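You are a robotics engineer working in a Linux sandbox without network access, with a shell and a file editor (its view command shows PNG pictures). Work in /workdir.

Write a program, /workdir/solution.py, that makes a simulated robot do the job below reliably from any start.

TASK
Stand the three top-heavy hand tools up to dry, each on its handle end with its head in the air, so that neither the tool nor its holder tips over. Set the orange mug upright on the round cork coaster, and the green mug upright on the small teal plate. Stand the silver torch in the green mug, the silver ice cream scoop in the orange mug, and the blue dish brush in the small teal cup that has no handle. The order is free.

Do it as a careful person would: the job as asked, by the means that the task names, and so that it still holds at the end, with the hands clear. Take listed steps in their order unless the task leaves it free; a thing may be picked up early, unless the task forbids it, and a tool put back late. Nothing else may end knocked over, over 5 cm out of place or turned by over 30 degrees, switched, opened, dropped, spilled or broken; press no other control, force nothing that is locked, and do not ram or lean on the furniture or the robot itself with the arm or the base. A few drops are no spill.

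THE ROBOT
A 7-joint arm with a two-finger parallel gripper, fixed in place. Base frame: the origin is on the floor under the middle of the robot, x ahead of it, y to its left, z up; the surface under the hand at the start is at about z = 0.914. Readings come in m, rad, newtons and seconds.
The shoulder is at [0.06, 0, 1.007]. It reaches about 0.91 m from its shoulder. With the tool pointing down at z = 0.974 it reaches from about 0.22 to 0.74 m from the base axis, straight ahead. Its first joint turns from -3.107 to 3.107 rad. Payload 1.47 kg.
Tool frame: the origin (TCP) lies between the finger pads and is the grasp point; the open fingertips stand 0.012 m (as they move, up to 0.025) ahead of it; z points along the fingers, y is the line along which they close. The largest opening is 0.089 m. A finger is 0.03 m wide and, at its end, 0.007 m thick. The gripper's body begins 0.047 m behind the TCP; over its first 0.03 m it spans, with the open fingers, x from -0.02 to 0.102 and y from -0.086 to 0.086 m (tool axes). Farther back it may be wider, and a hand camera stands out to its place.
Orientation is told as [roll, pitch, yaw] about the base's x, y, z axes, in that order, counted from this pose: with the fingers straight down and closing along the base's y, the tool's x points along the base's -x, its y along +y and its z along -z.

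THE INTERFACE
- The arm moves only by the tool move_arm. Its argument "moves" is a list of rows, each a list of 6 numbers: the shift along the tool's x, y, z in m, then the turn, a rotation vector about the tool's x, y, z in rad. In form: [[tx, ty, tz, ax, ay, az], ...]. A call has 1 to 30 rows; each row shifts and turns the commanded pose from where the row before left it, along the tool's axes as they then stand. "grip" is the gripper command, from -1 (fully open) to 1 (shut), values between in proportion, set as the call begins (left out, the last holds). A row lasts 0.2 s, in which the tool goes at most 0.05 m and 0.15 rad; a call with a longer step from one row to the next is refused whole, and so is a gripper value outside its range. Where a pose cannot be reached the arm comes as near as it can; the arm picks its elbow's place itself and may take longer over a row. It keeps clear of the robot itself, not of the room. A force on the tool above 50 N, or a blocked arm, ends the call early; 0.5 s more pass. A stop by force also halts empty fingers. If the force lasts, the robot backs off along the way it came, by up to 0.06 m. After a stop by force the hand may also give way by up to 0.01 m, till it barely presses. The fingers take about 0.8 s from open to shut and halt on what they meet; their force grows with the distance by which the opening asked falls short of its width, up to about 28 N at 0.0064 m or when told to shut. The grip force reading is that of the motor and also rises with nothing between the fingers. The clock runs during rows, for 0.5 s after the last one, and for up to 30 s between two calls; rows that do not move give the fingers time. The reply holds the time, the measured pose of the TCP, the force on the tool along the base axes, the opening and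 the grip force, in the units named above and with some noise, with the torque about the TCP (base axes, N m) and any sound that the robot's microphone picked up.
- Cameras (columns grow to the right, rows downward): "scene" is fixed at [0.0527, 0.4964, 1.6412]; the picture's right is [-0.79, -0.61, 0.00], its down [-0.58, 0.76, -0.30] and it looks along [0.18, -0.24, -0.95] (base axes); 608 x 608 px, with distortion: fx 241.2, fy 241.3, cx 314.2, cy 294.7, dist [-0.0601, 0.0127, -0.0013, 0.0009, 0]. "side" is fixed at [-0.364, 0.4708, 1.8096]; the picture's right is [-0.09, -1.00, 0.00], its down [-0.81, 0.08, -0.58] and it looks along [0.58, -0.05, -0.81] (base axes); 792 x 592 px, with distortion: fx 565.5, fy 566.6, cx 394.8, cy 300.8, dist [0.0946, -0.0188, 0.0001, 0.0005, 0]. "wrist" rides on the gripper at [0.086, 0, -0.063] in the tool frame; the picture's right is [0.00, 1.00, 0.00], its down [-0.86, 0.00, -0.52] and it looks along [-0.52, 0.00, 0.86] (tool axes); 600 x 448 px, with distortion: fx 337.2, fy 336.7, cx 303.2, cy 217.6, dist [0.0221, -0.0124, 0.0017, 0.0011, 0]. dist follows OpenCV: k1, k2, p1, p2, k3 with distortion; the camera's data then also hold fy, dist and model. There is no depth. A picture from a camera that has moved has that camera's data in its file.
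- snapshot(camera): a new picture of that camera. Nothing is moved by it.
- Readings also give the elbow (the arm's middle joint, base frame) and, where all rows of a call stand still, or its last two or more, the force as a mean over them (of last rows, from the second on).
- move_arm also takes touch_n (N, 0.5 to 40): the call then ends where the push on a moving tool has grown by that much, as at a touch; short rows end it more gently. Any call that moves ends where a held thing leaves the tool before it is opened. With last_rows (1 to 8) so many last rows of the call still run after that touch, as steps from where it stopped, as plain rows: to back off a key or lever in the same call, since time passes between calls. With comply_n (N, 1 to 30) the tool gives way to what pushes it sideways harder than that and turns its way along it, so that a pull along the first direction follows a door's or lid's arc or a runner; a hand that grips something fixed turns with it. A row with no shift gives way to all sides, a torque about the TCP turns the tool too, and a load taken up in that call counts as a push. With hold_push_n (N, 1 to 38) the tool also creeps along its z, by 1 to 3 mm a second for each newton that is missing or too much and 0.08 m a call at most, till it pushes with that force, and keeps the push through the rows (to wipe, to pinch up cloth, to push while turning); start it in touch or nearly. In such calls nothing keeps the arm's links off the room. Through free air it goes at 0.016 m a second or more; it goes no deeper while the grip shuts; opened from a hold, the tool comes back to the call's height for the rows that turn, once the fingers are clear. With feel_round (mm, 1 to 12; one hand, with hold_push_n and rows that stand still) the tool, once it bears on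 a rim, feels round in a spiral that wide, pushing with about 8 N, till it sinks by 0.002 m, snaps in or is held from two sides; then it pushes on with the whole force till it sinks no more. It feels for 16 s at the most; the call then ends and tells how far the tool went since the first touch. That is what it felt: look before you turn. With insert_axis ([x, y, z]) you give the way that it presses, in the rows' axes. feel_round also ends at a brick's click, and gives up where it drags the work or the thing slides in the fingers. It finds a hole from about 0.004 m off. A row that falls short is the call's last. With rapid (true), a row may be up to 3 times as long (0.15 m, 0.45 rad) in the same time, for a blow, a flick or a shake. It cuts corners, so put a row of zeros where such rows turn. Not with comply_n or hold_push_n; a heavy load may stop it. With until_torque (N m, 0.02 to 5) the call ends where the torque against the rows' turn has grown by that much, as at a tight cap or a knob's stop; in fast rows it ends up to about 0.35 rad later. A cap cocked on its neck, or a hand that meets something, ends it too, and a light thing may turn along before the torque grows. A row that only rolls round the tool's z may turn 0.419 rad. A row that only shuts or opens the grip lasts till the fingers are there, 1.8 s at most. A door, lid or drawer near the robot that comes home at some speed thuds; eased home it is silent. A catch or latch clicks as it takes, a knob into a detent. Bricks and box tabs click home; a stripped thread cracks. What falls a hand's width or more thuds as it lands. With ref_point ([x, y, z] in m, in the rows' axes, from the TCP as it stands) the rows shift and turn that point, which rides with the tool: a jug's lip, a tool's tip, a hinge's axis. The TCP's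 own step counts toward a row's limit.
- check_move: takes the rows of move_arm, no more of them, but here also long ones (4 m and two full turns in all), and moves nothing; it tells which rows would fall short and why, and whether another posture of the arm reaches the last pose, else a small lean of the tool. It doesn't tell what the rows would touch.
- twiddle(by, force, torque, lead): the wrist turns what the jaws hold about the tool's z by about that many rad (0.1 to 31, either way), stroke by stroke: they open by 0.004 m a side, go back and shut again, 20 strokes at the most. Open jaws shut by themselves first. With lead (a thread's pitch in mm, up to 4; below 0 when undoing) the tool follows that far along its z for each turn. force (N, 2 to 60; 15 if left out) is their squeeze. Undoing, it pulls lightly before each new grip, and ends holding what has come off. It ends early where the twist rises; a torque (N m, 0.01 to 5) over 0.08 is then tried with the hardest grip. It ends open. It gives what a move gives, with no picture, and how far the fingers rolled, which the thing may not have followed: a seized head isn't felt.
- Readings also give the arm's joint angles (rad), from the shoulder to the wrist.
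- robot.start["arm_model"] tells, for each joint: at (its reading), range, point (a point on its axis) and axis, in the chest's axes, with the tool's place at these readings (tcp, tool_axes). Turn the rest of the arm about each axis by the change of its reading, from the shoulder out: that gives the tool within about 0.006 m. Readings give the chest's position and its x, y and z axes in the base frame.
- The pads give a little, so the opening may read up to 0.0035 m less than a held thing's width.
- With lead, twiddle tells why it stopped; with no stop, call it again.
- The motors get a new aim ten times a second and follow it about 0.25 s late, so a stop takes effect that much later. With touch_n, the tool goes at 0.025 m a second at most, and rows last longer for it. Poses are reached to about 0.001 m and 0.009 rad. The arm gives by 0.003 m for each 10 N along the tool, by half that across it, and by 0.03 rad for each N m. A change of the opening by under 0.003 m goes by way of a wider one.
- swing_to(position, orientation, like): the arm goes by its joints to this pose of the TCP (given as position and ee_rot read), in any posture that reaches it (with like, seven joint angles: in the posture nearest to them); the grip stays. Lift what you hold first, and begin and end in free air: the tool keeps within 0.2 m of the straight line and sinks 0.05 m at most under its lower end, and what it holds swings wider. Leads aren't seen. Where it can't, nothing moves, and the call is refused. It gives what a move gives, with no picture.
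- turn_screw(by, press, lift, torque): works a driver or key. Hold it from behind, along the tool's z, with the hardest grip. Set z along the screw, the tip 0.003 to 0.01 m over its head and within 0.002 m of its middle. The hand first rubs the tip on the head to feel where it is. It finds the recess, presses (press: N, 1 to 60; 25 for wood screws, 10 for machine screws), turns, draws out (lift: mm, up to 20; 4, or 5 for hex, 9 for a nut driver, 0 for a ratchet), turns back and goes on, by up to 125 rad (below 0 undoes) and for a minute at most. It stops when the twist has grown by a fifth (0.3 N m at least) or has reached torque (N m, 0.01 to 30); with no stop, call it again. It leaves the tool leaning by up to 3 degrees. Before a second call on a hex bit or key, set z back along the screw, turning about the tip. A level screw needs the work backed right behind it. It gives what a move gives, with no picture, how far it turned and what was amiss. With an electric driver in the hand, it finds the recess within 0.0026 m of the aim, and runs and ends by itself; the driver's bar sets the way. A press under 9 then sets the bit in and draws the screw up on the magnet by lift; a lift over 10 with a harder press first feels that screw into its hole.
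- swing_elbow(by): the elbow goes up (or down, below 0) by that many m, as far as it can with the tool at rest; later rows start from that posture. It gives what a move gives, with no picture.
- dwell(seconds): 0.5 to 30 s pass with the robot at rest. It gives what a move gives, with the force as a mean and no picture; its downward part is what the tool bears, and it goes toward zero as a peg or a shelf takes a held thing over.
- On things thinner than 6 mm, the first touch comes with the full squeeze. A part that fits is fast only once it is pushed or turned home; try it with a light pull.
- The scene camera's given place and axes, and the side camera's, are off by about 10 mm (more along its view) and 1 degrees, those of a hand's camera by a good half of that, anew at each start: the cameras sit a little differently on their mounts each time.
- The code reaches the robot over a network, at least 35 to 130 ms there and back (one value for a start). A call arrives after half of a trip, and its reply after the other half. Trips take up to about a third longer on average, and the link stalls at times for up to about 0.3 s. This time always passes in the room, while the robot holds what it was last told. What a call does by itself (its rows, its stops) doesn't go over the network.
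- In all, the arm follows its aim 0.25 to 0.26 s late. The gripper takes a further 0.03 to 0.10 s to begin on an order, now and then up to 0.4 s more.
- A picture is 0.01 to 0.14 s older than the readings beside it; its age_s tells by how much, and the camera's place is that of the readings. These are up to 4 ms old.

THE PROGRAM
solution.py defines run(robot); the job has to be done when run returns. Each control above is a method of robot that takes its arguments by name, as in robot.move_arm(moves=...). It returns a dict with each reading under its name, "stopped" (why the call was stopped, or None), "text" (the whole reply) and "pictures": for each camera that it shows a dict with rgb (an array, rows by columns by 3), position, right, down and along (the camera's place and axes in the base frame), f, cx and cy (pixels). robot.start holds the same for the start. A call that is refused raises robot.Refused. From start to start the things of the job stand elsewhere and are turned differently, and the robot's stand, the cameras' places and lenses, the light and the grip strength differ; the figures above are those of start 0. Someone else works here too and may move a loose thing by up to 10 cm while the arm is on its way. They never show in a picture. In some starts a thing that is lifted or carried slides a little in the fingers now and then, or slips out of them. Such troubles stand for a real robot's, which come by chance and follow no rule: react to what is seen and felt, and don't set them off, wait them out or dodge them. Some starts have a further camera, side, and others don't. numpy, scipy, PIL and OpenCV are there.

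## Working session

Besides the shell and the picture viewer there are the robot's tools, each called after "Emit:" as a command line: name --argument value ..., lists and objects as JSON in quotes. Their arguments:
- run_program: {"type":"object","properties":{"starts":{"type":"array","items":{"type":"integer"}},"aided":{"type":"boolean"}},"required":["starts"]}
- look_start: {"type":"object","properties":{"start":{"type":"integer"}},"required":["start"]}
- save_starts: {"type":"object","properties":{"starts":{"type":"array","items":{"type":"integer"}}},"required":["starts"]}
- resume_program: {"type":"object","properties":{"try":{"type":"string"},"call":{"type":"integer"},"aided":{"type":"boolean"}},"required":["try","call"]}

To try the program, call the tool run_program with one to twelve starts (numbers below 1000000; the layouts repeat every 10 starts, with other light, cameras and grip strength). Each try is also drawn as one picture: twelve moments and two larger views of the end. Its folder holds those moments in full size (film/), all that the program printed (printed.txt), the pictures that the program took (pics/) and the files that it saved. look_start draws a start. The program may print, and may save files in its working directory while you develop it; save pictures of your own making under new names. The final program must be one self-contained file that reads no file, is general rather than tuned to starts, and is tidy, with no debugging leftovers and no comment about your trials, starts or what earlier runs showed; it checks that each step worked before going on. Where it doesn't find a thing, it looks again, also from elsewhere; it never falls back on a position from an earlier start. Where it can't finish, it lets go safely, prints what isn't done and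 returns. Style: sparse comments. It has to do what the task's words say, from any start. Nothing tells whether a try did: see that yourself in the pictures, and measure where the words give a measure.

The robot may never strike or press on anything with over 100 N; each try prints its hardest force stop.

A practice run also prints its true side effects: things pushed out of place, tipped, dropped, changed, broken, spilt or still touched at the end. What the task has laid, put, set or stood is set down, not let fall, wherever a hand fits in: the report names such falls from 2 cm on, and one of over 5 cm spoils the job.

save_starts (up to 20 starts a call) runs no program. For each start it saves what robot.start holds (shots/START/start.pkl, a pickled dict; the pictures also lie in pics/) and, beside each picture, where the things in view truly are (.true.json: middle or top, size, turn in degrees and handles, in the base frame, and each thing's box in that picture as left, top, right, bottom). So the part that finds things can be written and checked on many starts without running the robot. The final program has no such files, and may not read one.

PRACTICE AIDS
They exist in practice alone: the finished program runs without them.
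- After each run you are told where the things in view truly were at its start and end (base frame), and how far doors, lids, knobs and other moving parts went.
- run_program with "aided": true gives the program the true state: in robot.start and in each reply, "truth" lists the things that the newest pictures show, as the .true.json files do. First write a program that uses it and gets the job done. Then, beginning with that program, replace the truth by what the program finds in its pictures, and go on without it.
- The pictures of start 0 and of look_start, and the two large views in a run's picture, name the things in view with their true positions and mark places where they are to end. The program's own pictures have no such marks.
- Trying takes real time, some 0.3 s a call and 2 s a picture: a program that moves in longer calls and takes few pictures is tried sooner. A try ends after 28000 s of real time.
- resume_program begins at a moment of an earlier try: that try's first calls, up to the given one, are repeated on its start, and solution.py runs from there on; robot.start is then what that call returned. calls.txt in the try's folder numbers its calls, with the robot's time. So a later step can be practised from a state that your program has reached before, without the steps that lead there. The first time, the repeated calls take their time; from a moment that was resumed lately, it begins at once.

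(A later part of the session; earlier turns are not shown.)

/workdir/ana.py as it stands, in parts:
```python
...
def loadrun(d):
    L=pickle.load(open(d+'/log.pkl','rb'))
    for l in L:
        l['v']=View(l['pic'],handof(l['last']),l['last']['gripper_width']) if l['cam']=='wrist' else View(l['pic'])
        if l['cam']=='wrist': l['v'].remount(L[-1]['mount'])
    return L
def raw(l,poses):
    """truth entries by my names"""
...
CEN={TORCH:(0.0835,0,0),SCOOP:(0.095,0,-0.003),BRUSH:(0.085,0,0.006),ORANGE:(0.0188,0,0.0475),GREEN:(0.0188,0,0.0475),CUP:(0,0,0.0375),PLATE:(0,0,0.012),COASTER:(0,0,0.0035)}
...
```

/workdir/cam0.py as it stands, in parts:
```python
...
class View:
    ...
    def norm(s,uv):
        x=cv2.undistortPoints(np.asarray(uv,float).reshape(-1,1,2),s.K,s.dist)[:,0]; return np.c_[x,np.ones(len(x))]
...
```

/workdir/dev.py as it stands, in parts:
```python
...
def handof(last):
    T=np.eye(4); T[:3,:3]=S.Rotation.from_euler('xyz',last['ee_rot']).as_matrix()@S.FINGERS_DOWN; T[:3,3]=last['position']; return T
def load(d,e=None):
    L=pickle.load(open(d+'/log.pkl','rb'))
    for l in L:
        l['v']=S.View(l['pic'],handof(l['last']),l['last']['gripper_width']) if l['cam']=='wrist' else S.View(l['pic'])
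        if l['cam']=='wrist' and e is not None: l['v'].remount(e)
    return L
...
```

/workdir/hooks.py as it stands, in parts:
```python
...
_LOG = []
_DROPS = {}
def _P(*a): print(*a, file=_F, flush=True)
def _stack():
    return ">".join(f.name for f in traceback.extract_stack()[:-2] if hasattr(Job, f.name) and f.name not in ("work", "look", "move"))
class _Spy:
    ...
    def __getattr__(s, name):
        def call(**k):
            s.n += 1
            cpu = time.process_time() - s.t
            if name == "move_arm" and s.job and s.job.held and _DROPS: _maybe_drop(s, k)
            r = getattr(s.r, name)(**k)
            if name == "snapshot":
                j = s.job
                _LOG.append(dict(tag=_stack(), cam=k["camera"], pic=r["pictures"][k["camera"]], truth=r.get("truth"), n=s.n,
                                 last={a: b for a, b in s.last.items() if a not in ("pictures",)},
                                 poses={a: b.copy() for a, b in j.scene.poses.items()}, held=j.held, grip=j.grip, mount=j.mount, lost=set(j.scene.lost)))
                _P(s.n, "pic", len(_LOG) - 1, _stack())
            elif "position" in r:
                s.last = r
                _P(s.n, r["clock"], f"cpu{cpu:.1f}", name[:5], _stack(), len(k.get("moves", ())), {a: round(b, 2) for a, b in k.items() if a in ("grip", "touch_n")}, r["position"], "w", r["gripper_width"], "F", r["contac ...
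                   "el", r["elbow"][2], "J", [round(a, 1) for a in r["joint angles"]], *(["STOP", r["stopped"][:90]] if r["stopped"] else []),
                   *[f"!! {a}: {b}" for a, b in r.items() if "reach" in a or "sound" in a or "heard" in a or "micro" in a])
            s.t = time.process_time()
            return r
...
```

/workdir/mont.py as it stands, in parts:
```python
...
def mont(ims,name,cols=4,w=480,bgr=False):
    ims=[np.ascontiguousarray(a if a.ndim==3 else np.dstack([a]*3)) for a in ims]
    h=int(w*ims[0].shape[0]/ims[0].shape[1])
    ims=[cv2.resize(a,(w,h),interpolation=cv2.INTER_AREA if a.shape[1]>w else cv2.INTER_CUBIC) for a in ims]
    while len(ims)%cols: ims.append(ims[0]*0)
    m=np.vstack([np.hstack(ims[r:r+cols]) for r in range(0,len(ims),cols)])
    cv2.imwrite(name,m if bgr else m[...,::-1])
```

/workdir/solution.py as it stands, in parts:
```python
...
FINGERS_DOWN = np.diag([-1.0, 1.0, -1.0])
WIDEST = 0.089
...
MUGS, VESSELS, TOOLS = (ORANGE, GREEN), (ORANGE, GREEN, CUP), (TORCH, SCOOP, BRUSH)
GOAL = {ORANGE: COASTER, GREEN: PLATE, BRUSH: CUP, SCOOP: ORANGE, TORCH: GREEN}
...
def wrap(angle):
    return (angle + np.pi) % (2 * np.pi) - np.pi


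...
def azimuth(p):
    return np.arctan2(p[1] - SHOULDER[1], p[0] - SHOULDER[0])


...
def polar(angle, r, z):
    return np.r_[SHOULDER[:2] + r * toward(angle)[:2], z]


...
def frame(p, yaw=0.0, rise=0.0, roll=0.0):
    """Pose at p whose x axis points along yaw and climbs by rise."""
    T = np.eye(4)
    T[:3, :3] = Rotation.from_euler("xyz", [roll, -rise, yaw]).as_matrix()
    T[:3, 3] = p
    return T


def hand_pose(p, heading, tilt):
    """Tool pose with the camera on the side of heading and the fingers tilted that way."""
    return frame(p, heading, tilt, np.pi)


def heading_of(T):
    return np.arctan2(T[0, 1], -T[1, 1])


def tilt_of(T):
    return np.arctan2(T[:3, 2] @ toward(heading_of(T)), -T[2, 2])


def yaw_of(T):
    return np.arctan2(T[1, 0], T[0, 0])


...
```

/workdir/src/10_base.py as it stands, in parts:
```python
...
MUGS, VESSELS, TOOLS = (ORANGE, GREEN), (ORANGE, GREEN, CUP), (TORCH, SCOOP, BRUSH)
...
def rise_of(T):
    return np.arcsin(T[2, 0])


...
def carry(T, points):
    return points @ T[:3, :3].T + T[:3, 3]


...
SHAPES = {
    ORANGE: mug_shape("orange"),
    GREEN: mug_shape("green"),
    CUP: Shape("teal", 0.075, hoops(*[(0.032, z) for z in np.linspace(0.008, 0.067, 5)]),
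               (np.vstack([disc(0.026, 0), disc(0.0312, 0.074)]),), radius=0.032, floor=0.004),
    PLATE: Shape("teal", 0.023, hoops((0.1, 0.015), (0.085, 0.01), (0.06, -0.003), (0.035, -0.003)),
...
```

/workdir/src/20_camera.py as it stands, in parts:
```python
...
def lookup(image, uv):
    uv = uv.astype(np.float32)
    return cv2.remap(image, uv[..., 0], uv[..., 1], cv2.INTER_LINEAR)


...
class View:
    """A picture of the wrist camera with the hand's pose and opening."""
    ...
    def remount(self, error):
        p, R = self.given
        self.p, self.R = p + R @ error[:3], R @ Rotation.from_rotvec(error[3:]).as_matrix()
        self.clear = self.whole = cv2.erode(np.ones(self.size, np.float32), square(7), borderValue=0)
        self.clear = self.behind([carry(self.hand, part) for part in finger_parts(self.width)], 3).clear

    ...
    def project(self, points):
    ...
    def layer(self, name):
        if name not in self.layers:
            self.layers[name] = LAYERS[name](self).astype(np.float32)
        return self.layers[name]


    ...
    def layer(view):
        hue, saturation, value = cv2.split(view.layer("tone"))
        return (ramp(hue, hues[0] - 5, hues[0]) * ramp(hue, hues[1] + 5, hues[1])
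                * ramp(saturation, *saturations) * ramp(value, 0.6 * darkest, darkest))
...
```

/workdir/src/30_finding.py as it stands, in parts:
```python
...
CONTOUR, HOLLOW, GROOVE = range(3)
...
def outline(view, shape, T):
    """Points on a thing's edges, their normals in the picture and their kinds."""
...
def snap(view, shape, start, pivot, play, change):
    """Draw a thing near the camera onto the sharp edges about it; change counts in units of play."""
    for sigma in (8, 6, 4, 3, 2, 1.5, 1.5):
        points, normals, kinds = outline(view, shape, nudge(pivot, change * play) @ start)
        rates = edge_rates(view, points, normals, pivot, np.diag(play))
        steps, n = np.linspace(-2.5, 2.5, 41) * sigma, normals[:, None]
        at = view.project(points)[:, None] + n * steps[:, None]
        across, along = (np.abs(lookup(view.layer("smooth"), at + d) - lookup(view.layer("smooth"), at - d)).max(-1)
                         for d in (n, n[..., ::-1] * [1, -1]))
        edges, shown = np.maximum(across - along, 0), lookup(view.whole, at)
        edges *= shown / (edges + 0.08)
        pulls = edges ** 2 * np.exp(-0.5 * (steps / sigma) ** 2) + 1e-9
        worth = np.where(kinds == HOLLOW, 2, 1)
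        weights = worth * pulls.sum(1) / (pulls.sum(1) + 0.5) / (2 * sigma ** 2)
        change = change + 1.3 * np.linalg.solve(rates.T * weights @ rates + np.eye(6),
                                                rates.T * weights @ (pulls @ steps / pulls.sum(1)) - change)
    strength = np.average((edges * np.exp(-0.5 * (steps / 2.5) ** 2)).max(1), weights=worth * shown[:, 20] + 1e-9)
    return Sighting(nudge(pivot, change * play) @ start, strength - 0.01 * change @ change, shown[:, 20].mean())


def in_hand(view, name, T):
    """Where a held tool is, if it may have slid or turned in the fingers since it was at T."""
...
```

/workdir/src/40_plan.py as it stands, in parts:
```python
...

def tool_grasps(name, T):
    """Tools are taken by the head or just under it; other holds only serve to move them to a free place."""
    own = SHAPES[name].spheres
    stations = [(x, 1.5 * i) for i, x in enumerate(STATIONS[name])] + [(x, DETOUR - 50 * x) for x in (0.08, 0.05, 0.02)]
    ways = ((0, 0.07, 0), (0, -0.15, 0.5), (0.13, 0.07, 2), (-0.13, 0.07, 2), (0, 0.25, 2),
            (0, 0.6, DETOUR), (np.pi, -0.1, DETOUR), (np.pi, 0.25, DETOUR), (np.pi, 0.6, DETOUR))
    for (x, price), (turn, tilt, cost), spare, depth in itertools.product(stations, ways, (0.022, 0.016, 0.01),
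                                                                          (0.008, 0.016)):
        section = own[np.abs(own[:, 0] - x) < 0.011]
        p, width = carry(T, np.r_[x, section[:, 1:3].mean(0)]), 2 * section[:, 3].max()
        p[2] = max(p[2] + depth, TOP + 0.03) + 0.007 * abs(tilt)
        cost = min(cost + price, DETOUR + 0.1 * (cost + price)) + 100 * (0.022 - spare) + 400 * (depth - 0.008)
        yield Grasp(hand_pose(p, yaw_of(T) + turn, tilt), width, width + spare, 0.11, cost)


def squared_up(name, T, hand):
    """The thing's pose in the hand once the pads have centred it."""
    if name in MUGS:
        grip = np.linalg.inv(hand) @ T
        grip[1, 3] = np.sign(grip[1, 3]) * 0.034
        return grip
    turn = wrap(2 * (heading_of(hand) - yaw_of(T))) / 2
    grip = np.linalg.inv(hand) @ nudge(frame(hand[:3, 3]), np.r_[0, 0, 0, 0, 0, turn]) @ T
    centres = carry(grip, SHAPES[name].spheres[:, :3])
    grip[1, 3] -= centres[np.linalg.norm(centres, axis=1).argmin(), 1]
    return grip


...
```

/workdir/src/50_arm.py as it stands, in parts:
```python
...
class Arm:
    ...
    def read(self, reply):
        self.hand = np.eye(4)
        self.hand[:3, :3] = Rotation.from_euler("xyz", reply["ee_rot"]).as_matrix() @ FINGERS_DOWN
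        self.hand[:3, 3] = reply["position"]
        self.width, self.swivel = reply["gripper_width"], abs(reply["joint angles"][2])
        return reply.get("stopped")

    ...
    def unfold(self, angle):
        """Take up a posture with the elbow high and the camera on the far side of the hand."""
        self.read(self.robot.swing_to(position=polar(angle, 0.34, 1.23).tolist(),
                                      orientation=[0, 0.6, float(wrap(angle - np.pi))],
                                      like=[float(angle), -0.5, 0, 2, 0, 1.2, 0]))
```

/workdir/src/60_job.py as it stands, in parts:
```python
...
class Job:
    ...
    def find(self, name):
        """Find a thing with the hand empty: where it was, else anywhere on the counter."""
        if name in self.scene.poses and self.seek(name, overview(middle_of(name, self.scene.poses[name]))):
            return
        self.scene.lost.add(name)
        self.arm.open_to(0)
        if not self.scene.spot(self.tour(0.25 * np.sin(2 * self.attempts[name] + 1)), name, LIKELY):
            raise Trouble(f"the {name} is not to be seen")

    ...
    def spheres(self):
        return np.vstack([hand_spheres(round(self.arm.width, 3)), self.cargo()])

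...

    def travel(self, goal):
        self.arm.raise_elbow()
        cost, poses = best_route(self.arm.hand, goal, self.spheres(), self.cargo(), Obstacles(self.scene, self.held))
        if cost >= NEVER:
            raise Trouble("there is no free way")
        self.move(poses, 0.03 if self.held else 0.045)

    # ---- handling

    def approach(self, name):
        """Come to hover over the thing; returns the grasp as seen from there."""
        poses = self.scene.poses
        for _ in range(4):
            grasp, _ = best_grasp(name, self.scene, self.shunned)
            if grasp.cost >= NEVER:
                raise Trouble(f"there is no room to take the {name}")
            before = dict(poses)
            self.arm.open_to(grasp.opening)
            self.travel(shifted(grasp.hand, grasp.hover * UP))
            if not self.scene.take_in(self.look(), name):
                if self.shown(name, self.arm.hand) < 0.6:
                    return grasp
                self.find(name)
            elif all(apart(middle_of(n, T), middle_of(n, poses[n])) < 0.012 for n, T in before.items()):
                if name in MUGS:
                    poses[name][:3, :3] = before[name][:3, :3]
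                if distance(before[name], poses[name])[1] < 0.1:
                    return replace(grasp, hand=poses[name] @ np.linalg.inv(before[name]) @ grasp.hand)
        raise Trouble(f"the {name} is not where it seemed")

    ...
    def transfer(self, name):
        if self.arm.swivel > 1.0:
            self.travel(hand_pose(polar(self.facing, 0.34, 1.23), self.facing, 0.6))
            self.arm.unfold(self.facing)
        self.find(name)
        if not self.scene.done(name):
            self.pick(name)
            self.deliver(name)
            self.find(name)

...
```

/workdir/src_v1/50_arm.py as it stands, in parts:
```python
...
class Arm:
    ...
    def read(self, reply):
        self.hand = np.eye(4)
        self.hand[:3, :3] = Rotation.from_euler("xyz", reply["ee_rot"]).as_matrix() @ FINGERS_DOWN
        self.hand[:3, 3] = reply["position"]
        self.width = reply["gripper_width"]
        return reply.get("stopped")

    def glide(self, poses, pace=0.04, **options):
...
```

View /workdir/runs/013_start38/film.png

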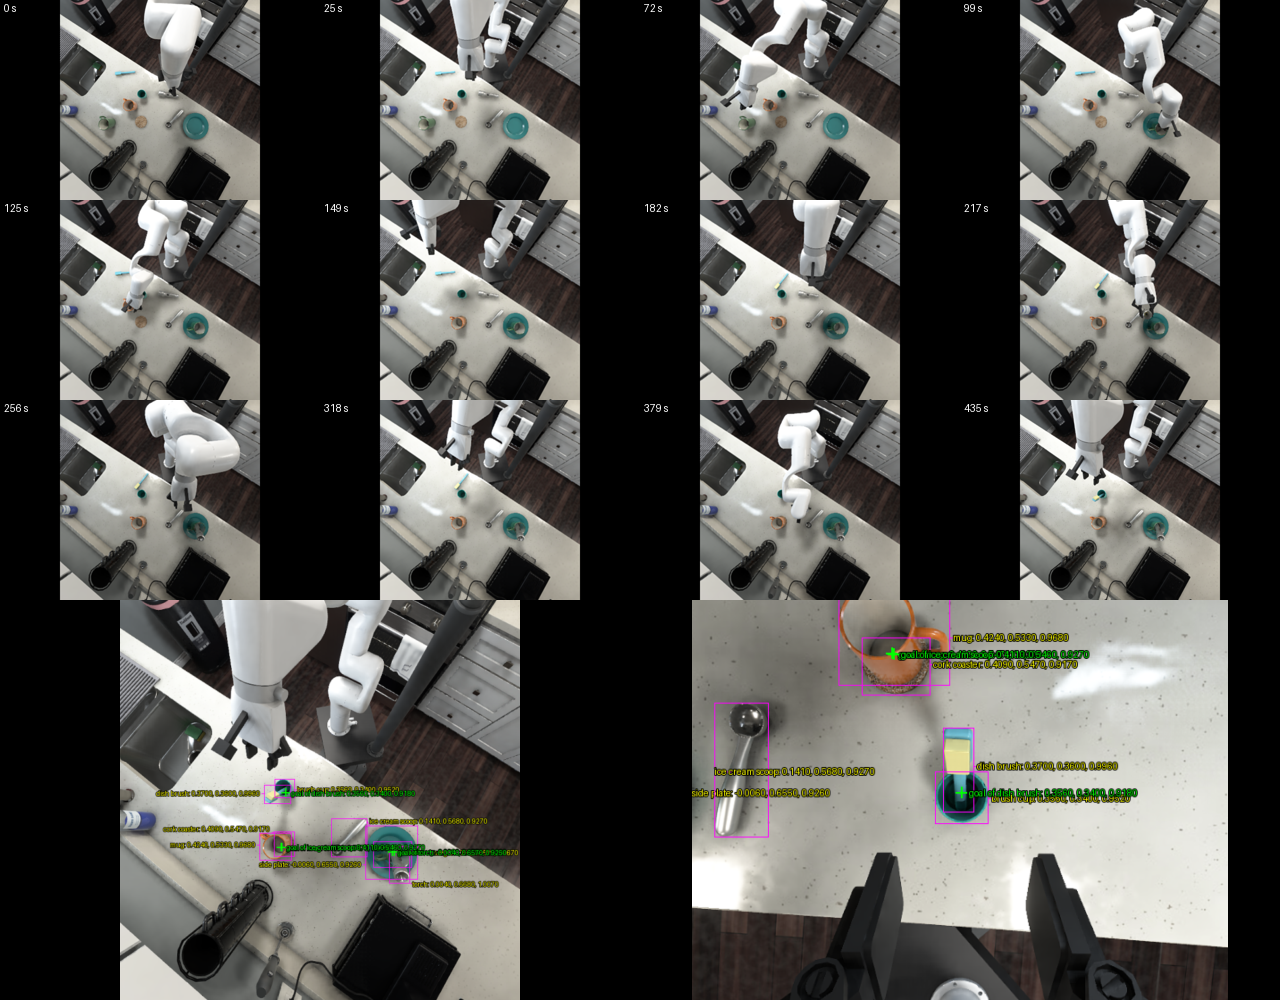

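```bash
cd /workdir; cat > t17.py <<'E'
from ana import *
def draw(v,n,T,img,col):
    p,_,k=outline(v,SHAPES[n],T)
    for u in v.project(p): cv2.circle(img,tuple(np.int32(u)),1,col,-1)
out=[]
for a in sys.argv[1:]:
    d,i=a.split(':'); i=int(i)
    L=loadrun('runs/'+d); l=L[i]; v=l['v']; img=v.rgb.copy()
    n=l['held']; H=v.hand
    draw(v,n,H@l['grip'],img,(255,0,0))
    s=in_hand(v,n,H@l['grip']); draw(v,n,s.pose,img,(0,255,0)); print(a,n,round(s.match,2))
    out.append(img[100:448,100:500])
mont(out,'v/a.png',3,520)
E
python t17.py 013_start36:43 013_start36:44 013_start36:45 013_start36:29 013_start38:29 013_start31:36; grep -n "in_hand" runs/013_start36/log.txt
```

```text
013_start36:43 torch 0.59
013_start36:44 torch 0.63
013_start36:45 torch 0.71
013_start36:29 dish brush 0.28
013_start38:29 torch 0.7
013_start31:36 ice cream scoop 0.63
94:   in_hand 0.58 moved 3.4 mm 1.7 deg
98:   in_hand 0.63 moved 1.2 mm 0.2 deg
120:   in_hand 0.34 moved 7.3 mm 7.5 deg
123:   in_hand 0.28 moved 10.4 mm 8.6 deg
127:   in_hand 0.28 moved 15.7 mm 2.5 deg
154:   in_hand 0.61 moved 5.0 mm 0.9 deg
159:   in_hand 0.66 moved 2.9 mm 2.6 deg
163:   in_hand 0.67 moved 4.1 mm 2.0 deg
189:   in_hand 0.59 moved 4.9 mm 6.4 deg
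192:   in_hand 0.63 moved 1.9 mm 1.9 deg
196:   in_hand 0.71 moved 5.9 mm 7.0 deg
```

View /workdir/v/a.png

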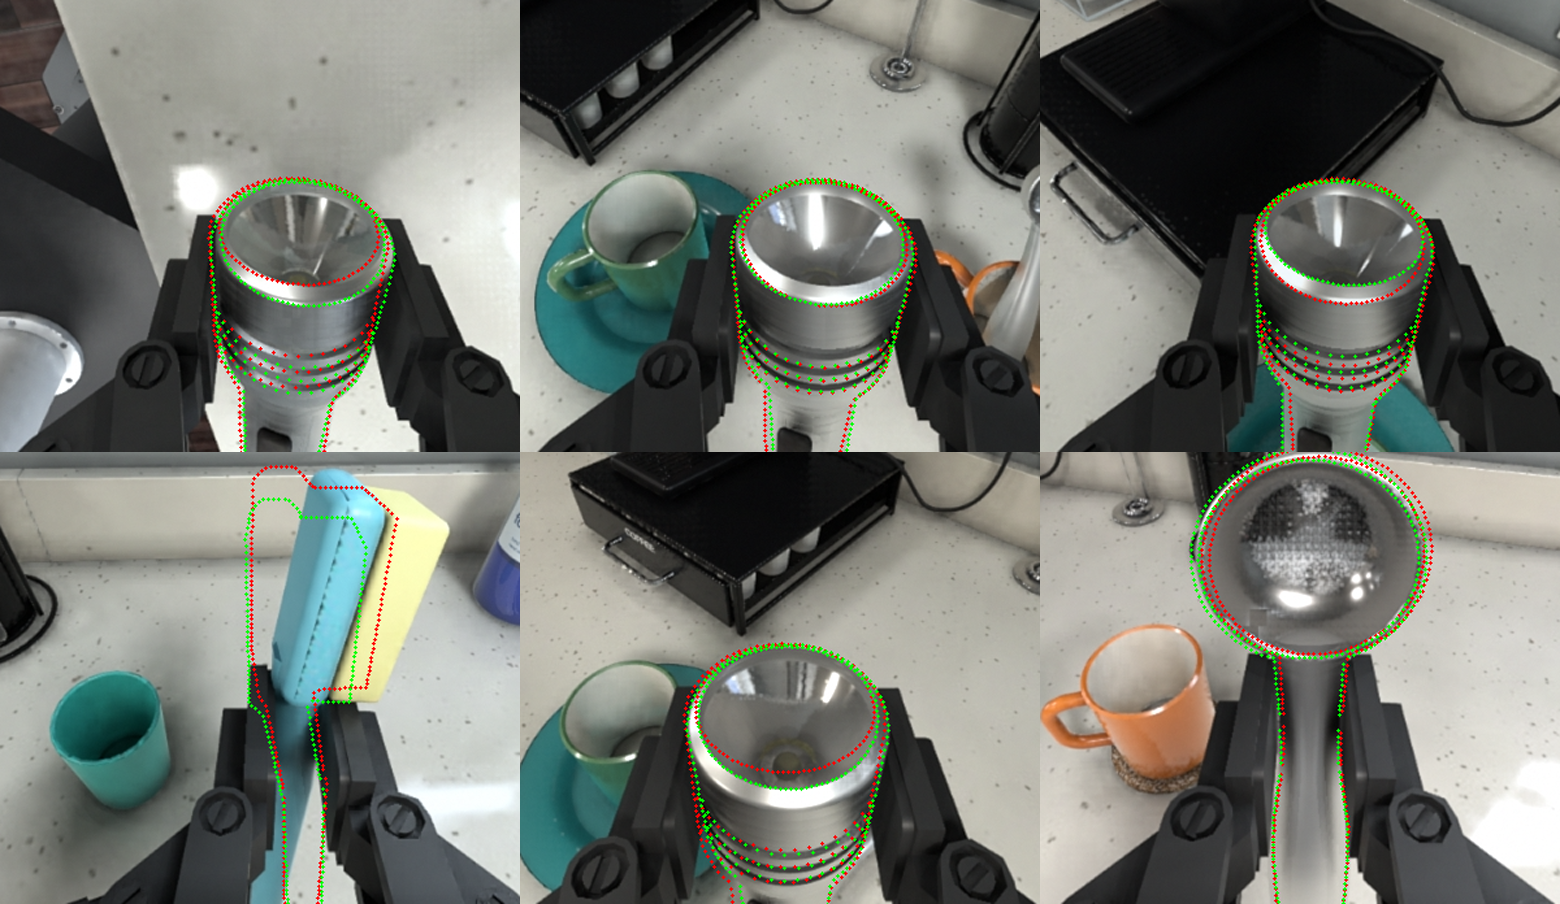

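```bash
cd /workdir; cat > t18.py <<'E'
from ana import *
import os
if not os.path.exists('IH.pkl') or len(sys.argv)>1:
    D=[]
    for d in sorted(glob.glob('runs/009*')+glob.glob('runs/010*')+glob.glob('runs/013*')):
        L=pickle.load(open(d+'/log.pkl','rb'))
        for i,l in enumerate(L):
            if l['held'] in TOOLS and 'seen_grip' in l:
                t=raw(l,l['poses']).get(l['held'])
                if t: D.append((d[5:]+f':{i}',l['pic'],l['last'],L[-1]['mount'],l['held'],l['grip'],t,l['tag']))
    pickle.dump(D,open('IH.pkl','wb'))
D=pickle.load(open('IH.pkl','rb')); E={n:[] for n in TOOLS}; prev=None
for k,pic,last,mount,n,grip,t,tag in D:
    v=View(pic,handof(last),last['gripper_width']); v.remount(mount); H=v.hand
    if not tag.endswith('pick') and prev is not None: grip=prev
    s=in_hand(v,n,H@grip); T=s.pose if s.match>0.45 else H@grip; prev=np.linalg.inv(H)@T
    e=H[:3,:3].T@(t['centre']-carry(T,np.array(CEN[n])))*1000
    E[n].append(e)
    if np.linalg.norm(e)>5.5: print(k,n,tag[-12:],round(s.match,2),e.round())
for n in E: e=np.array(E[n]); print(n,len(e),np.median(e,0).round(1),e.std(0).round(1),np.percentile(np.linalg.norm(e,axis=1),[50,90]).round(1))
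E
python t18.py
python - <<'E'
s=open('src/30_finding.py').read()
old=s[s.index("        across, along = (np.abs(lookup(view.layer(\"smooth\")"):s.index("        edges *= shown / (edges + 0.08)")]
new='''        across, along = (lookup(view.layer("smooth"), at + d) - lookup(view.layer("smooth"), at - d)
                         for d in (n, n[..., ::-1] * [1, -1]))
        across = np.where(kinds[:, None] == HOLLOW, across.max(-1), np.abs(across).max(-1))
        edges, shown = np.maximum(across - np.abs(along).max(-1), 0), lookup(view.whole, at)
'''
s=s.replace(old,new)
open('src/30_finding.py','w').write(s)
E
echo; python t18.py
```

```text
009_start20:35 torch ransfer>pick 0.69 [ 3. -1. -5.]
009_start21:40 ice cream scoop deliver>seek 0.52 [ 1.  3. -6.]
009_start21:41 ice cream scoop sfer>deliver 0.56 [ -2.   2. -16.]
009_start21:42 ice cream scoop deliver>seek 0.61 [ -4.   2. -20.]
009_start21:43 ice cream scoop sfer>deliver 0.57 [ -4.   2. -19.]
009_start21:44 ice cream scoop deliver>seek 0.62 [ -3.   2. -22.]
009_start21:45 ice cream scoop sfer>deliver 0.61 [ -4.   1. -21.]
010_start12:38 torch deliver>seek 0.64 [ 2. -1. -7.]
010_start22:41 torch deliver>seek 0.66 [ 1. -0. -6.]
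010_start23:44 ice cream scoop ransfer>pick 0.65 [-0.  1. -7.]
010_start23:51 torch ransfer>pick 0.64 [ 1. -2. -6.]
010_start24:21 ice cream scoop ransfer>pick 0.68 [-2. -0. -5.]
010_start24:29 torch deliver>seek 0.74 [ 2. -2. -6.]
010_start24:30 torch sfer>deliver 0.75 [ 1. -3. -5.]
010_start24:37 dish brush sfer>deliver 0.27 [  1. -11.  -3.]
010_start25:29 torch deliver>seek 0.74 [ 2. -2. -6.]
010_start25:30 torch sfer>deliver 0.75 [ 1. -2. -6.]
010_start26:41 torch deliver>seek 0.75 [ 2. -2. -6.]
010_start27:35 ice cream scoop ransfer>pick 0.69 [-0. -2. -6.]
010_start27:37 ice cream scoop sfer>deliver 0.44 [-0.  5. -2.]
010_start28:32 ice cream scoop sfer>deliver 0.4 [ 2. -7. -3.]
010_start28:37 torch ransfer>pick 0.62 [ 4.  1. -5.]
010_start28:38 torch deliver>seek 0.65 [ 3. -0. -5.]
010_start28:39 torch sfer>deliver 0.71 [ 4. -1. -5.]
010_start29:39 ice cream scoop sfer>deliver 0.35 [ 3.  8. -4.]
010_start29:54 ice cream scoop deliver>seek 0.62 [ 2. -2. 10.]
010_start29:55 ice cream scoop deliver>seek 0.58 [ 2. -2. 10.]
010_start29:56 ice cream scoop deliver>seek 0.6 [ 2. -2. 12.]
010_start29:57 ice cream scoop deliver>seek 0.56 [ 1. -2. 15.]
010_start7:16 torch deliver>seek 0.68 [ 2. -1. -5.]
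013_start31:28 torch ransfer>pick 0.61 [ 4. -0. -4.]
013_start34:34 ice cream scoop ransfer>pick 0.47 [  6.   0. -21.]
013_start34:48 ice cream scoop ransfer>pick 0.69 [ 1. -2. -5.]
013_start36:35 ice cream scoop ransfer>pick 0.61 [ 1.  1. -5.]
013_start36:43 torch ransfer>pick 0.59 [ 1. -2. -9.]
013_start36:44 torch deliver>seek 0.63 [ 2. -4. -9.]
013_start38:29 torch deliver>seek 0.7 [ 3. -2. -5.]
013_start38:49 dish brush ransfer>pick 0.66 [ 0. -1.  6.]
013_start38:50 dish brush deliver>seek 0.68 [ 1. -2.  5.]
013_start39:31 torch sfer>deliver 0.72 [ 3.  0. -5.]
013_start39:37 ice cream scoop ransfer>pick 0.6 [ 1.  1. -6.]
torch 54 [ 2.  -0.9 -4.3] [0.8 1.  1.3] [5.  6.3]
ice cream scoop 64 [ 0.7 -0.  -4. ] [1.6 1.9 6.4] [ 4.6 14. ]
dish brush 66 [ 1.2 -0.6 -2.6] [0.8 1.6 1.8] [3.4 4.4]

009_start20:28 ice cream scoop ransfer>pick 0.61 [-3. -1. -7.]
009_start20:29 ice cream scoop deliver>seek 0.62 [-1.  1. -7.]
009_start20:30 ice cream scoop sfer>deliver 0.61 [-2.  1. -7.]
009_start20:35 torch ransfer>pick 0.69 [ 3. -1. -5.]
009_start21:40 ice cream scoop deliver>seek 0.52 [ 1.  3. -6.]
009_start21:41 ice cream scoop sfer>deliver 0.56 [ -2.   2. -16.]
009_start21:42 ice cream scoop deliver>seek 0.61 [ -4.   2. -20.]
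009_start21:43 ice cream scoop sfer>deliver 0.57 [ -4.   2. -19.]
009_start21:44 ice cream scoop deliver>seek 0.62 [ -3.   2. -22.]
009_start21:45 ice cream scoop sfer>deliver 0.61 [ -4.   1. -21.]
009_start21:51 ice cream scoop ransfer>pick 0.58 [-1.  0. -6.]
009_start21:52 ice cream scoop deliver>seek 0.56 [-0.  0. -7.]
009_start21:53 ice cream scoop sfer>deliver 0.56 [-1.  1. -8.]
010_start12:30 ice cream scoop ransfer>pick 0.61 [-3. -1. -7.]
010_start12:31 ice cream scoop deliver>seek 0.6 [-2.  1. -7.]
010_start12:38 torch deliver>seek 0.6 [ 2. -1. -6.]
010_start22:34 ice cream scoop deliver>seek 0.64 [-2.  0. -6.]
010_start22:41 torch deliver>seek 0.62 [ 2. -1. -7.]
010_start22:42 torch sfer>deliver 0.61 [ 2. -0. -5.]
010_start23:44 ice cream scoop ransfer>pick 0.62 [ -1.   1. -10.]
010_start23:45 ice cream scoop deliver>seek 0.61 [ -1.  -1. -10.]
010_start23:46 ice cream scoop sfer>deliver 0.62 [ -0.  -1. -10.]
010_start23:51 torch ransfer>pick 0.59 [ 1. -2. -5.]
010_start24:21 ice cream scoop ransfer>pick 0.64 [-3. -0. -7.]
010_start24:22 ice cream scoop deliver>seek 0.63 [-3. -2. -6.]
010_start24:23 ice cream scoop sfer>deliver 0.64 [-2. -2. -6.]
010_start24:28 torch ransfer>pick 0.5 [ 4. -3. -8.]
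010_start24:29 torch deliver>seek 0.67 [ 2. -3. -7.]
010_start24:30 torch sfer>deliver 0.64 [ 1. -3. -5.]
010_start24:37 dish brush sfer>deliver 0.27 [  1. -11.  -3.]
010_start25:29 torch deliver>seek 0.7 [ 2. -3. -6.]
010_start25:30 torch sfer>deliver 0.68 [ 1. -1. -6.]
010_start25:35 ice cream scoop ransfer>pick 0.61 [-3.  1. -7.]
010_start25:36 ice cream scoop deliver>seek 0.6 [-2. -2. -8.]
010_start25:37 ice cream scoop sfer>deliver 0.6 [-1. -2. -7.]
010_start26:33 ice cream scoop ransfer>pick 0.64 [-0.  0. -6.]
010_start26:34 ice cream scoop deliver>seek 0.6 [-2. -0. -7.]
010_start26:35 ice cream scoop sfer>deliver 0.63 [-1. -1. -7.]
010_start26:41 torch deliver>seek 0.68 [ 2. -2. -5.]
010_start26:42 torch sfer>deliver 0.64 [ 1. -2. -5.]
010_start27:35 ice cream scoop ransfer>pick 0.64 [-1. -2. -7.]
010_start27:36 ice cream scoop deliver>seek 0.59 [-0. -2. -5.]
010_start27:37 ice cream scoop sfer>deliver 0.4 [-2.  5. -6.]
010_start28:31 ice cream scoop deliver>seek 0.61 [-1.  0. -7.]
010_start28:32 ice cream scoop sfer>deliver 0.36 [-1. -7. -7.]
010_start28:37 torch ransfer>pick 0.58 [ 4.  1. -4.]
010_start28:39 torch sfer>deliver 0.56 [ 5. -1. -6.]
010_start29:38 ice cream scoop deliver>seek 0.58 [-2. -2. -7.]
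010_start29:39 ice cream scoop sfer>deliver 0.27 [-0.  9. -8.]
010_start29:54 ice cream scoop deliver>seek 0.62 [ 2. -2. 10.]
010_start29:55 ice cream scoop deliver>seek 0.58 [ 2. -2. 10.]
010_start29:56 ice cream scoop deliver>seek 0.6 [ 2. -2. 12.]
010_start29:57 ice cream scoop deliver>seek 0.56 [ 1. -2. 15.]
010_start7:16 torch deliver>seek 0.66 [ 3. -1. -5.]
010_start7:36 ice cream scoop deliver>seek 0.61 [-2. -0. -6.]
010_start7:37 ice cream scoop sfer>deliver 0.63 [-3. -0. -6.]
013_start31:28 torch ransfer>pick 0.59 [ 4. -1. -5.]
013_start31:35 ice cream scoop ransfer>pick 0.6 [ 1.  1. -8.]
013_start31:36 ice cream scoop deliver>seek 0.61 [ -1.   1. -10.]
013_start31:37 ice cream scoop sfer>deliver 0.61 [-1.  1. -8.]
013_start33:28 ice cream scoop ransfer>pick 0.61 [-0. -1. -9.]
013_start33:29 ice cream scoop deliver>seek 0.61 [ -0.  -0. -10.]
013_start33:30 ice cream scoop sfer>deliver 0.61 [ 0. -0. -9.]
013_start34:34 ice cream scoop ransfer>pick 0.47 [  6.   0. -21.]
013_start34:40 torch ransfer>pick 0.59 [ 5. -0. -8.]
013_start34:42 torch sfer>deliver 0.5 [ 7. -1. -1.]
013_start34:48 ice cream scoop ransfer>pick 0.69 [ 1. -2. -8.]
013_start34:49 ice cream scoop deliver>seek 0.63 [-1. -2. -9.]
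013_start34:50 ice cream scoop sfer>deliver 0.65 [-1. -2. -8.]
013_start36:35 ice cream scoop ransfer>pick 0.61 [ 0.  1. -9.]
013_start36:36 ice cream scoop deliver>seek 0.61 [ -0.  -2. -10.]
013_start36:37 ice cream scoop sfer>deliver 0.62 [-1. -4. -9.]
013_start36:43 torch ransfer>pick 0.59 [ 3. -2. -4.]
013_start36:44 torch deliver>seek 0.6 [ 3. -2. -4.]
013_start36:45 torch sfer>deliver 0.6 [10. -1. -3.]
013_start38:29 torch deliver>seek 0.67 [ 3. -2. -6.]
013_start38:30 torch sfer>deliver 0.59 [ 3. -2. -4.]
013_start38:49 dish brush ransfer>pick 0.66 [ 0. -1.  6.]
013_start38:50 dish brush deliver>seek 0.68 [ 1. -2.  5.]
013_start39:30 torch deliver>seek 0.56 [ 4.  0. -4.]
013_start39:31 torch sfer>deliver 0.54 [ 7.  1. -1.]
013_start39:37 ice cream scoop ransfer>pick 0.6 [-1.  1. -9.]
013_start39:38 ice cream scoop deliver>seek 0.62 [-1.  1. -9.]
013_start39:39 ice cream scoop sfer>deliver 0.6 [ 0.  1. -8.]
torch 54 [ 2.3 -0.8 -4.3] [1.6 1.  1.4] [5.4 7.3]
ice cream scoop 64 [-0.8 -0.  -7.2] [1.8 2.  6.5] [ 7.9 14. ]
dish brush 66 [ 1.2 -0.6 -2.6] [0.8 1.6 1.8] [3.4 4.4]
```

```bash
cd /workdir; python - <<'E'
s=open('src/30_finding.py').read()
old=s[s.index("        across, along = (lookup(view.layer(\"smooth\")"):s.index("        edges *= shown / (edges + 0.08)")]
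new='''        across, along = (np.abs(lookup(view.layer("smooth"), at + d) - lookup(view.layer("smooth"), at - d)).max(-1)
                         for d in (n, n[..., ::-1] * [1, -1]))
        edges, shown = np.maximum(across - along, 0), lookup(view.whole, at)
'''
s=s.replace(old,new)
open('src/30_finding.py','w').write(s)
E
cat > t19.py <<'E'
from ana import *
D=pickle.load(open('IH.pkl','rb')); E={n:[] for n in TOOLS}
for k,pic,last,mount,n,grip,t,tag in D:
    if not tag.endswith('pick'): continue
    v=View(pic,handof(last),last['gripper_width']); v.remount(mount); H=v.hand
    s=in_hand(v,n,H@grip)
    r=[]
    for T in (H@grip,s.pose):
        r+=list(H[:3,:3].T@(t['centre']-carry(T,np.array(CEN[n])))*1000)+[np.degrees(rise_of(T))]
    E[n].append(r+[t['tilt']])
for n in E: e=np.array(E[n]); print(n,len(e),np.median(e,0).round(1),(1.48*np.median(np.abs(e-np.median(e,0)),0)).round(1))
print(t)
E
python t19.py
```

```text
torch 18 [ 1.2 -0.6 -2.9  3.3  2.2 -0.6 -4.3  3.4  0. ] [0.7 0.5 0.4 0.1 0.7 0.7 0.7 0.4 0. ]
ice cream scoop 20 [-0.5  0.3 -0.4  1.7  0.2 -0.1 -4.8  2.1  2. ] [0.9 0.5 0.5 0.2 1.2 1.1 0.9 0.7 1.5]
dish brush 24 [ 0.9  0.  -0.8  0.3  1.  -0.4 -3.2  0.   0. ] [1.  0.3 0.4 0.  1.  0.8 1.  2.  0. ]
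{'name': 'ice cream scoop', 'centre': [0.722, 0.051, 1.133], 'size': [0.19, 0.048, 0.026], 'yaw': 8.0, 'tilt': 73, 'foot_top_z': [1.038, 1.228], 'handles': [[0.709, 0.049, 1.092]]}
```

```bash
cd /workdir; python - <<'E'
s=open('src/40_plan.py').read()
s=s.replace('''def tool_grasps(name, T):''','''def spine_yaw(name, T, p):
    """The direction of a tool where it is nearest to p."""
    centres = carry(T, SHAPES[name].spheres[:, :3])
    x, y, _ = np.gradient(centres, axis=0)[np.linalg.norm(centres - p, axis=1).argmin()]
    return np.arctan2(y, x)


def tool_grasps(name, T):''')
s=s.replace("hand_pose(p, yaw_of(T) + turn, tilt), width,","hand_pose(p, spine_yaw(name, T, p) + turn, tilt), width,")
s=s.replace("turn = wrap(2 * (heading_of(hand) - yaw_of(T))) / 2","turn = wrap(2 * (heading_of(hand) - spine_yaw(name, T, hand[:3, 3]))) / 2")
open('src/40_plan.py','w').write(s)

s=open('src/50_arm.py').read()
s=s.replace('''        self.width, self.swivel = reply["gripper_width"], abs(reply["joint angles"][2])
''','''        self.width = reply["gripper_width"]
        self.swivel, self.twist = np.abs(reply["joint angles"])[[2, 4]]
''')
open('src/50_arm.py','w').write(s)

s=open('src/60_job.py').read()
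s=s.replace('''        if self.arm.swivel > 1.0:
            self.travel(hand_pose(polar(self.facing, 0.34, 1.23), self.facing, 0.6))
            self.arm.unfold(self.facing)
        self.find(name)
''','''        self.find(name)
''')
s=s.replace('''        """Find a thing with the hand empty: where it was, else anywhere on the counter."""
''','''        """Find a thing with the hand empty: where it was, else anywhere on the counter."""
        if self.arm.swivel > 1.0 or self.arm.twist > 1.3:
            self.untwist()
''')
s=s.replace('''    # ---- handling
''','''    def untwist(self):
        angle = self.facing + np.clip(azimuth(self.arm.hand[:3, 3]) - self.facing, -0.6, 0.6)
        try:
            self.travel(hand_pose(polar(angle, 0.36, 1.25), angle, 0.8))
        except Trouble:
            if self.arm.hand[2, 3] < 1.17:
                raise
        self.arm.unfold(angle)

    # ---- handling
''')
open('src/60_job.py','w').write(s)

s=open('hooks.py').read()
s=s.replace('''_DROPS = {}
''','''import os, random
_DROPS = {}
#DROPS
def _maybe_drop(s, k):
    j = s.job; st = _stack()
    if j.held not in _DROPS or "travel" not in st or "deliver" not in st: return None
    rows = k["moves"]; n = _DROPS[j.held]
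    if n >= len(rows):
        _DROPS[j.held] -= len(rows); return None
    del _DROPS[j.held]
    r = s.r.move_arm(moves=rows[:max(n, 1)])
    _P("DROP", j.held, n, r["position"], round(tilt_of(frame(np.zeros(3)) @ _H(r)), 2))
    s.r.move_arm(moves=[[0.0] * 6], grip=float(np.clip(1 - 2 * (r["gripper_width"] + 0.02) / WIDEST, -1, 1)))
    s.r.dwell(seconds=0.5)
    s.r.move_arm(moves=[list(_H(r)[2, :3] * 0.0) + [0.0] * 3])
    r = s.r.move_arm(moves=[[0.0] * 6], grip=1.0); r["stopped"] = "injected drop"
    return r
def _H(r):
    T = np.eye(4); T[:3, :3] = Rotation.from_euler("xyz", r["ee_rot"]).as_matrix() @ FINGERS_DOWN; return T
''')
s=s.replace('''            if name == "move_arm" and s.job and s.job.held and _DROPS: _maybe_drop(s, k)
            r = getattr(s.r, name)(**k)
''','''            r = _maybe_drop(s, k) if name == "move_arm" and s.job and s.job.held and _DROPS else None
            r = r or getattr(s.r, name)(**k)
''')
open('hooks.py','w').write(s)
E
cat > mk.sh <<'E'
#!/bin/bash
cd /workdir
if [ "$1" = final ]; then cat src/*.py > solution.py
elif [ "$1" = drops ]; then cat src/*.py hooks.py | sed "s/^#DROPS/_DROPS.update({n: random.SystemRandom().randrange(2, 16 if n in MUGS else 42) for n in GOAL if random.SystemRandom().random() < ${2:-0.6}})/" > solution.py
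else cat src/*.py hooks.py > solution.py; fi
python -c "import ast;ast.parse(open('solution.py').read())"; wc -l solution.py
E
grep -h "left the tool" runs/*/log.txt | cut -c1-110 | sed 's/cpu[0-9.]* //' | head -40
```

```text
76 147.5 move_arm transfer>deliver>seek>travel 25 {} [0.4319, 0.4568, 0.9853] w 0.0001 F [0.9, 0.4, 0.5] el 1.
TROUBLE stopped in row 1: the held thing left the tool; the commanded pose is now the measured one transfer>de
112 215.0 move_arm transfer>pick 4 {} [0.1591, 0.4038, 0.9846] w 0.0 F [0.3, -0.2, 0.3] el 1.2908 J [0.3, -0.4
TROUBLE stopped in row 4: the held thing left the tool; the commanded pose is now the measured one transfer>pi
31 78.1 move_arm transfer>deliver>seek>travel 30 {} [0.3409, 0.6327, 1.0652] w 0.0 F [-0.8, 0.9, 1.0] el 1.279
TROUBLE stopped in row 12: the held thing left the tool; the commanded pose is now the measured one transfer>d
162 293.4 move_arm transfer>pick 4 {} [0.2076, 0.4077, 0.9858] w 0.0002 F [0.0, 1.1, 0.3] el 1.2992 J [0.2, -0
TROUBLE stopped in row 4: the held thing left the tool; the commanded pose is now the measured one transfer>pi
102 190.3 move_arm transfer>deliver>seek>travel 25 {} [0.4851, 0.4205, 1.0609] w 0.0001 F [-0.3, -0.2, -0.2] e
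TROUBLE stopped in row 13: the held thing left the tool; the commanded pose is now the measured one transfer>d
116 211.9 move_arm transfer>deliver>seek>travel 30 {} [0.4405, 0.4174, 1.007] w 0.0 F [0.8, -0.4, 1.1] el 1.27
TROUBLE stopped in row 7: the held thing left the tool; the commanded pose is now the measured one transfer>de
76 151.2 move_arm transfer>deliver>seek>travel 30 {} [0.4436, -0.089, 1.0268] w 0.0001 F [-0.3, -1.3, 0.1] el 
TROUBLE stopped in row 13: the held thing left the tool; the commanded pose is now the measured one transfer>d
114 232.1 move_arm transfer>deliver>seek>travel 30 {} [0.5118, -0.0987, 1.0875] w 0.0002 F [0.5, 1.0, 0.2] el 
TROUBLE stopped in row 28: the held thing left the tool; the commanded pose is now the measured one transfer>d
190 392.0 move_arm transfer>deliver>seek>travel 17 {} [0.5287, -0.117, 1.0745] w 0.0002 F [0.8, 0.6, 1.4] el 1
TROUBLE stopped in row 10: the held thing left the tool; the commanded pose is now the measured one transfer>d
50 113.9 move_arm transfer>pick 4 {} [0.1517, 0.4367, 0.9857] w 0.0001 F [0.0, 0.9, -0.5] el 1.3009 J [2.1, 0.
TROUBLE stopped in row 4: the held thing left the tool; the commanded pose is now the measured one transfer>pi
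135 242.3 move_arm transfer>deliver>seek>travel 26 {} [0.2289, 0.4693, 1.103] w 0.0 F [3.1, -1.5, 1.5] el 1.30
TROUBLE stopped in row 18: the held thing left the tool; the commanded pose is now the measured one transfer>d
72 160.2 move_ transfer>deliver>seek>travel 30 {} [0.5107, 0.2091, 0.9957] w 0.0 F [-0.7, -0.3, -0.4] e
76 171.0 move_ transfer>deliver>travel 12 {} [0.5133, 0.492, 1.152] w 0.0 F [-0.1, 0.1, 0.2] el 1.2919 
72 168.9 move_ transfer>deliver>seek>travel 27 {} [0.3586, 0.2042, 1.1498] w 0.0 F [-1.0, -1.1, -0.3] e
```

```bash
cd /workdir; ./mk.sh drops 0.6; grep -n "_DROPS.update" solution.py
```

```text
1627 solution.py
1547:_DROPS.update({n: random.SystemRandom().randrange(2, 16 if n in MUGS else 42) for n in GOAL if random.SystemRandom().random() < 0.6})
```

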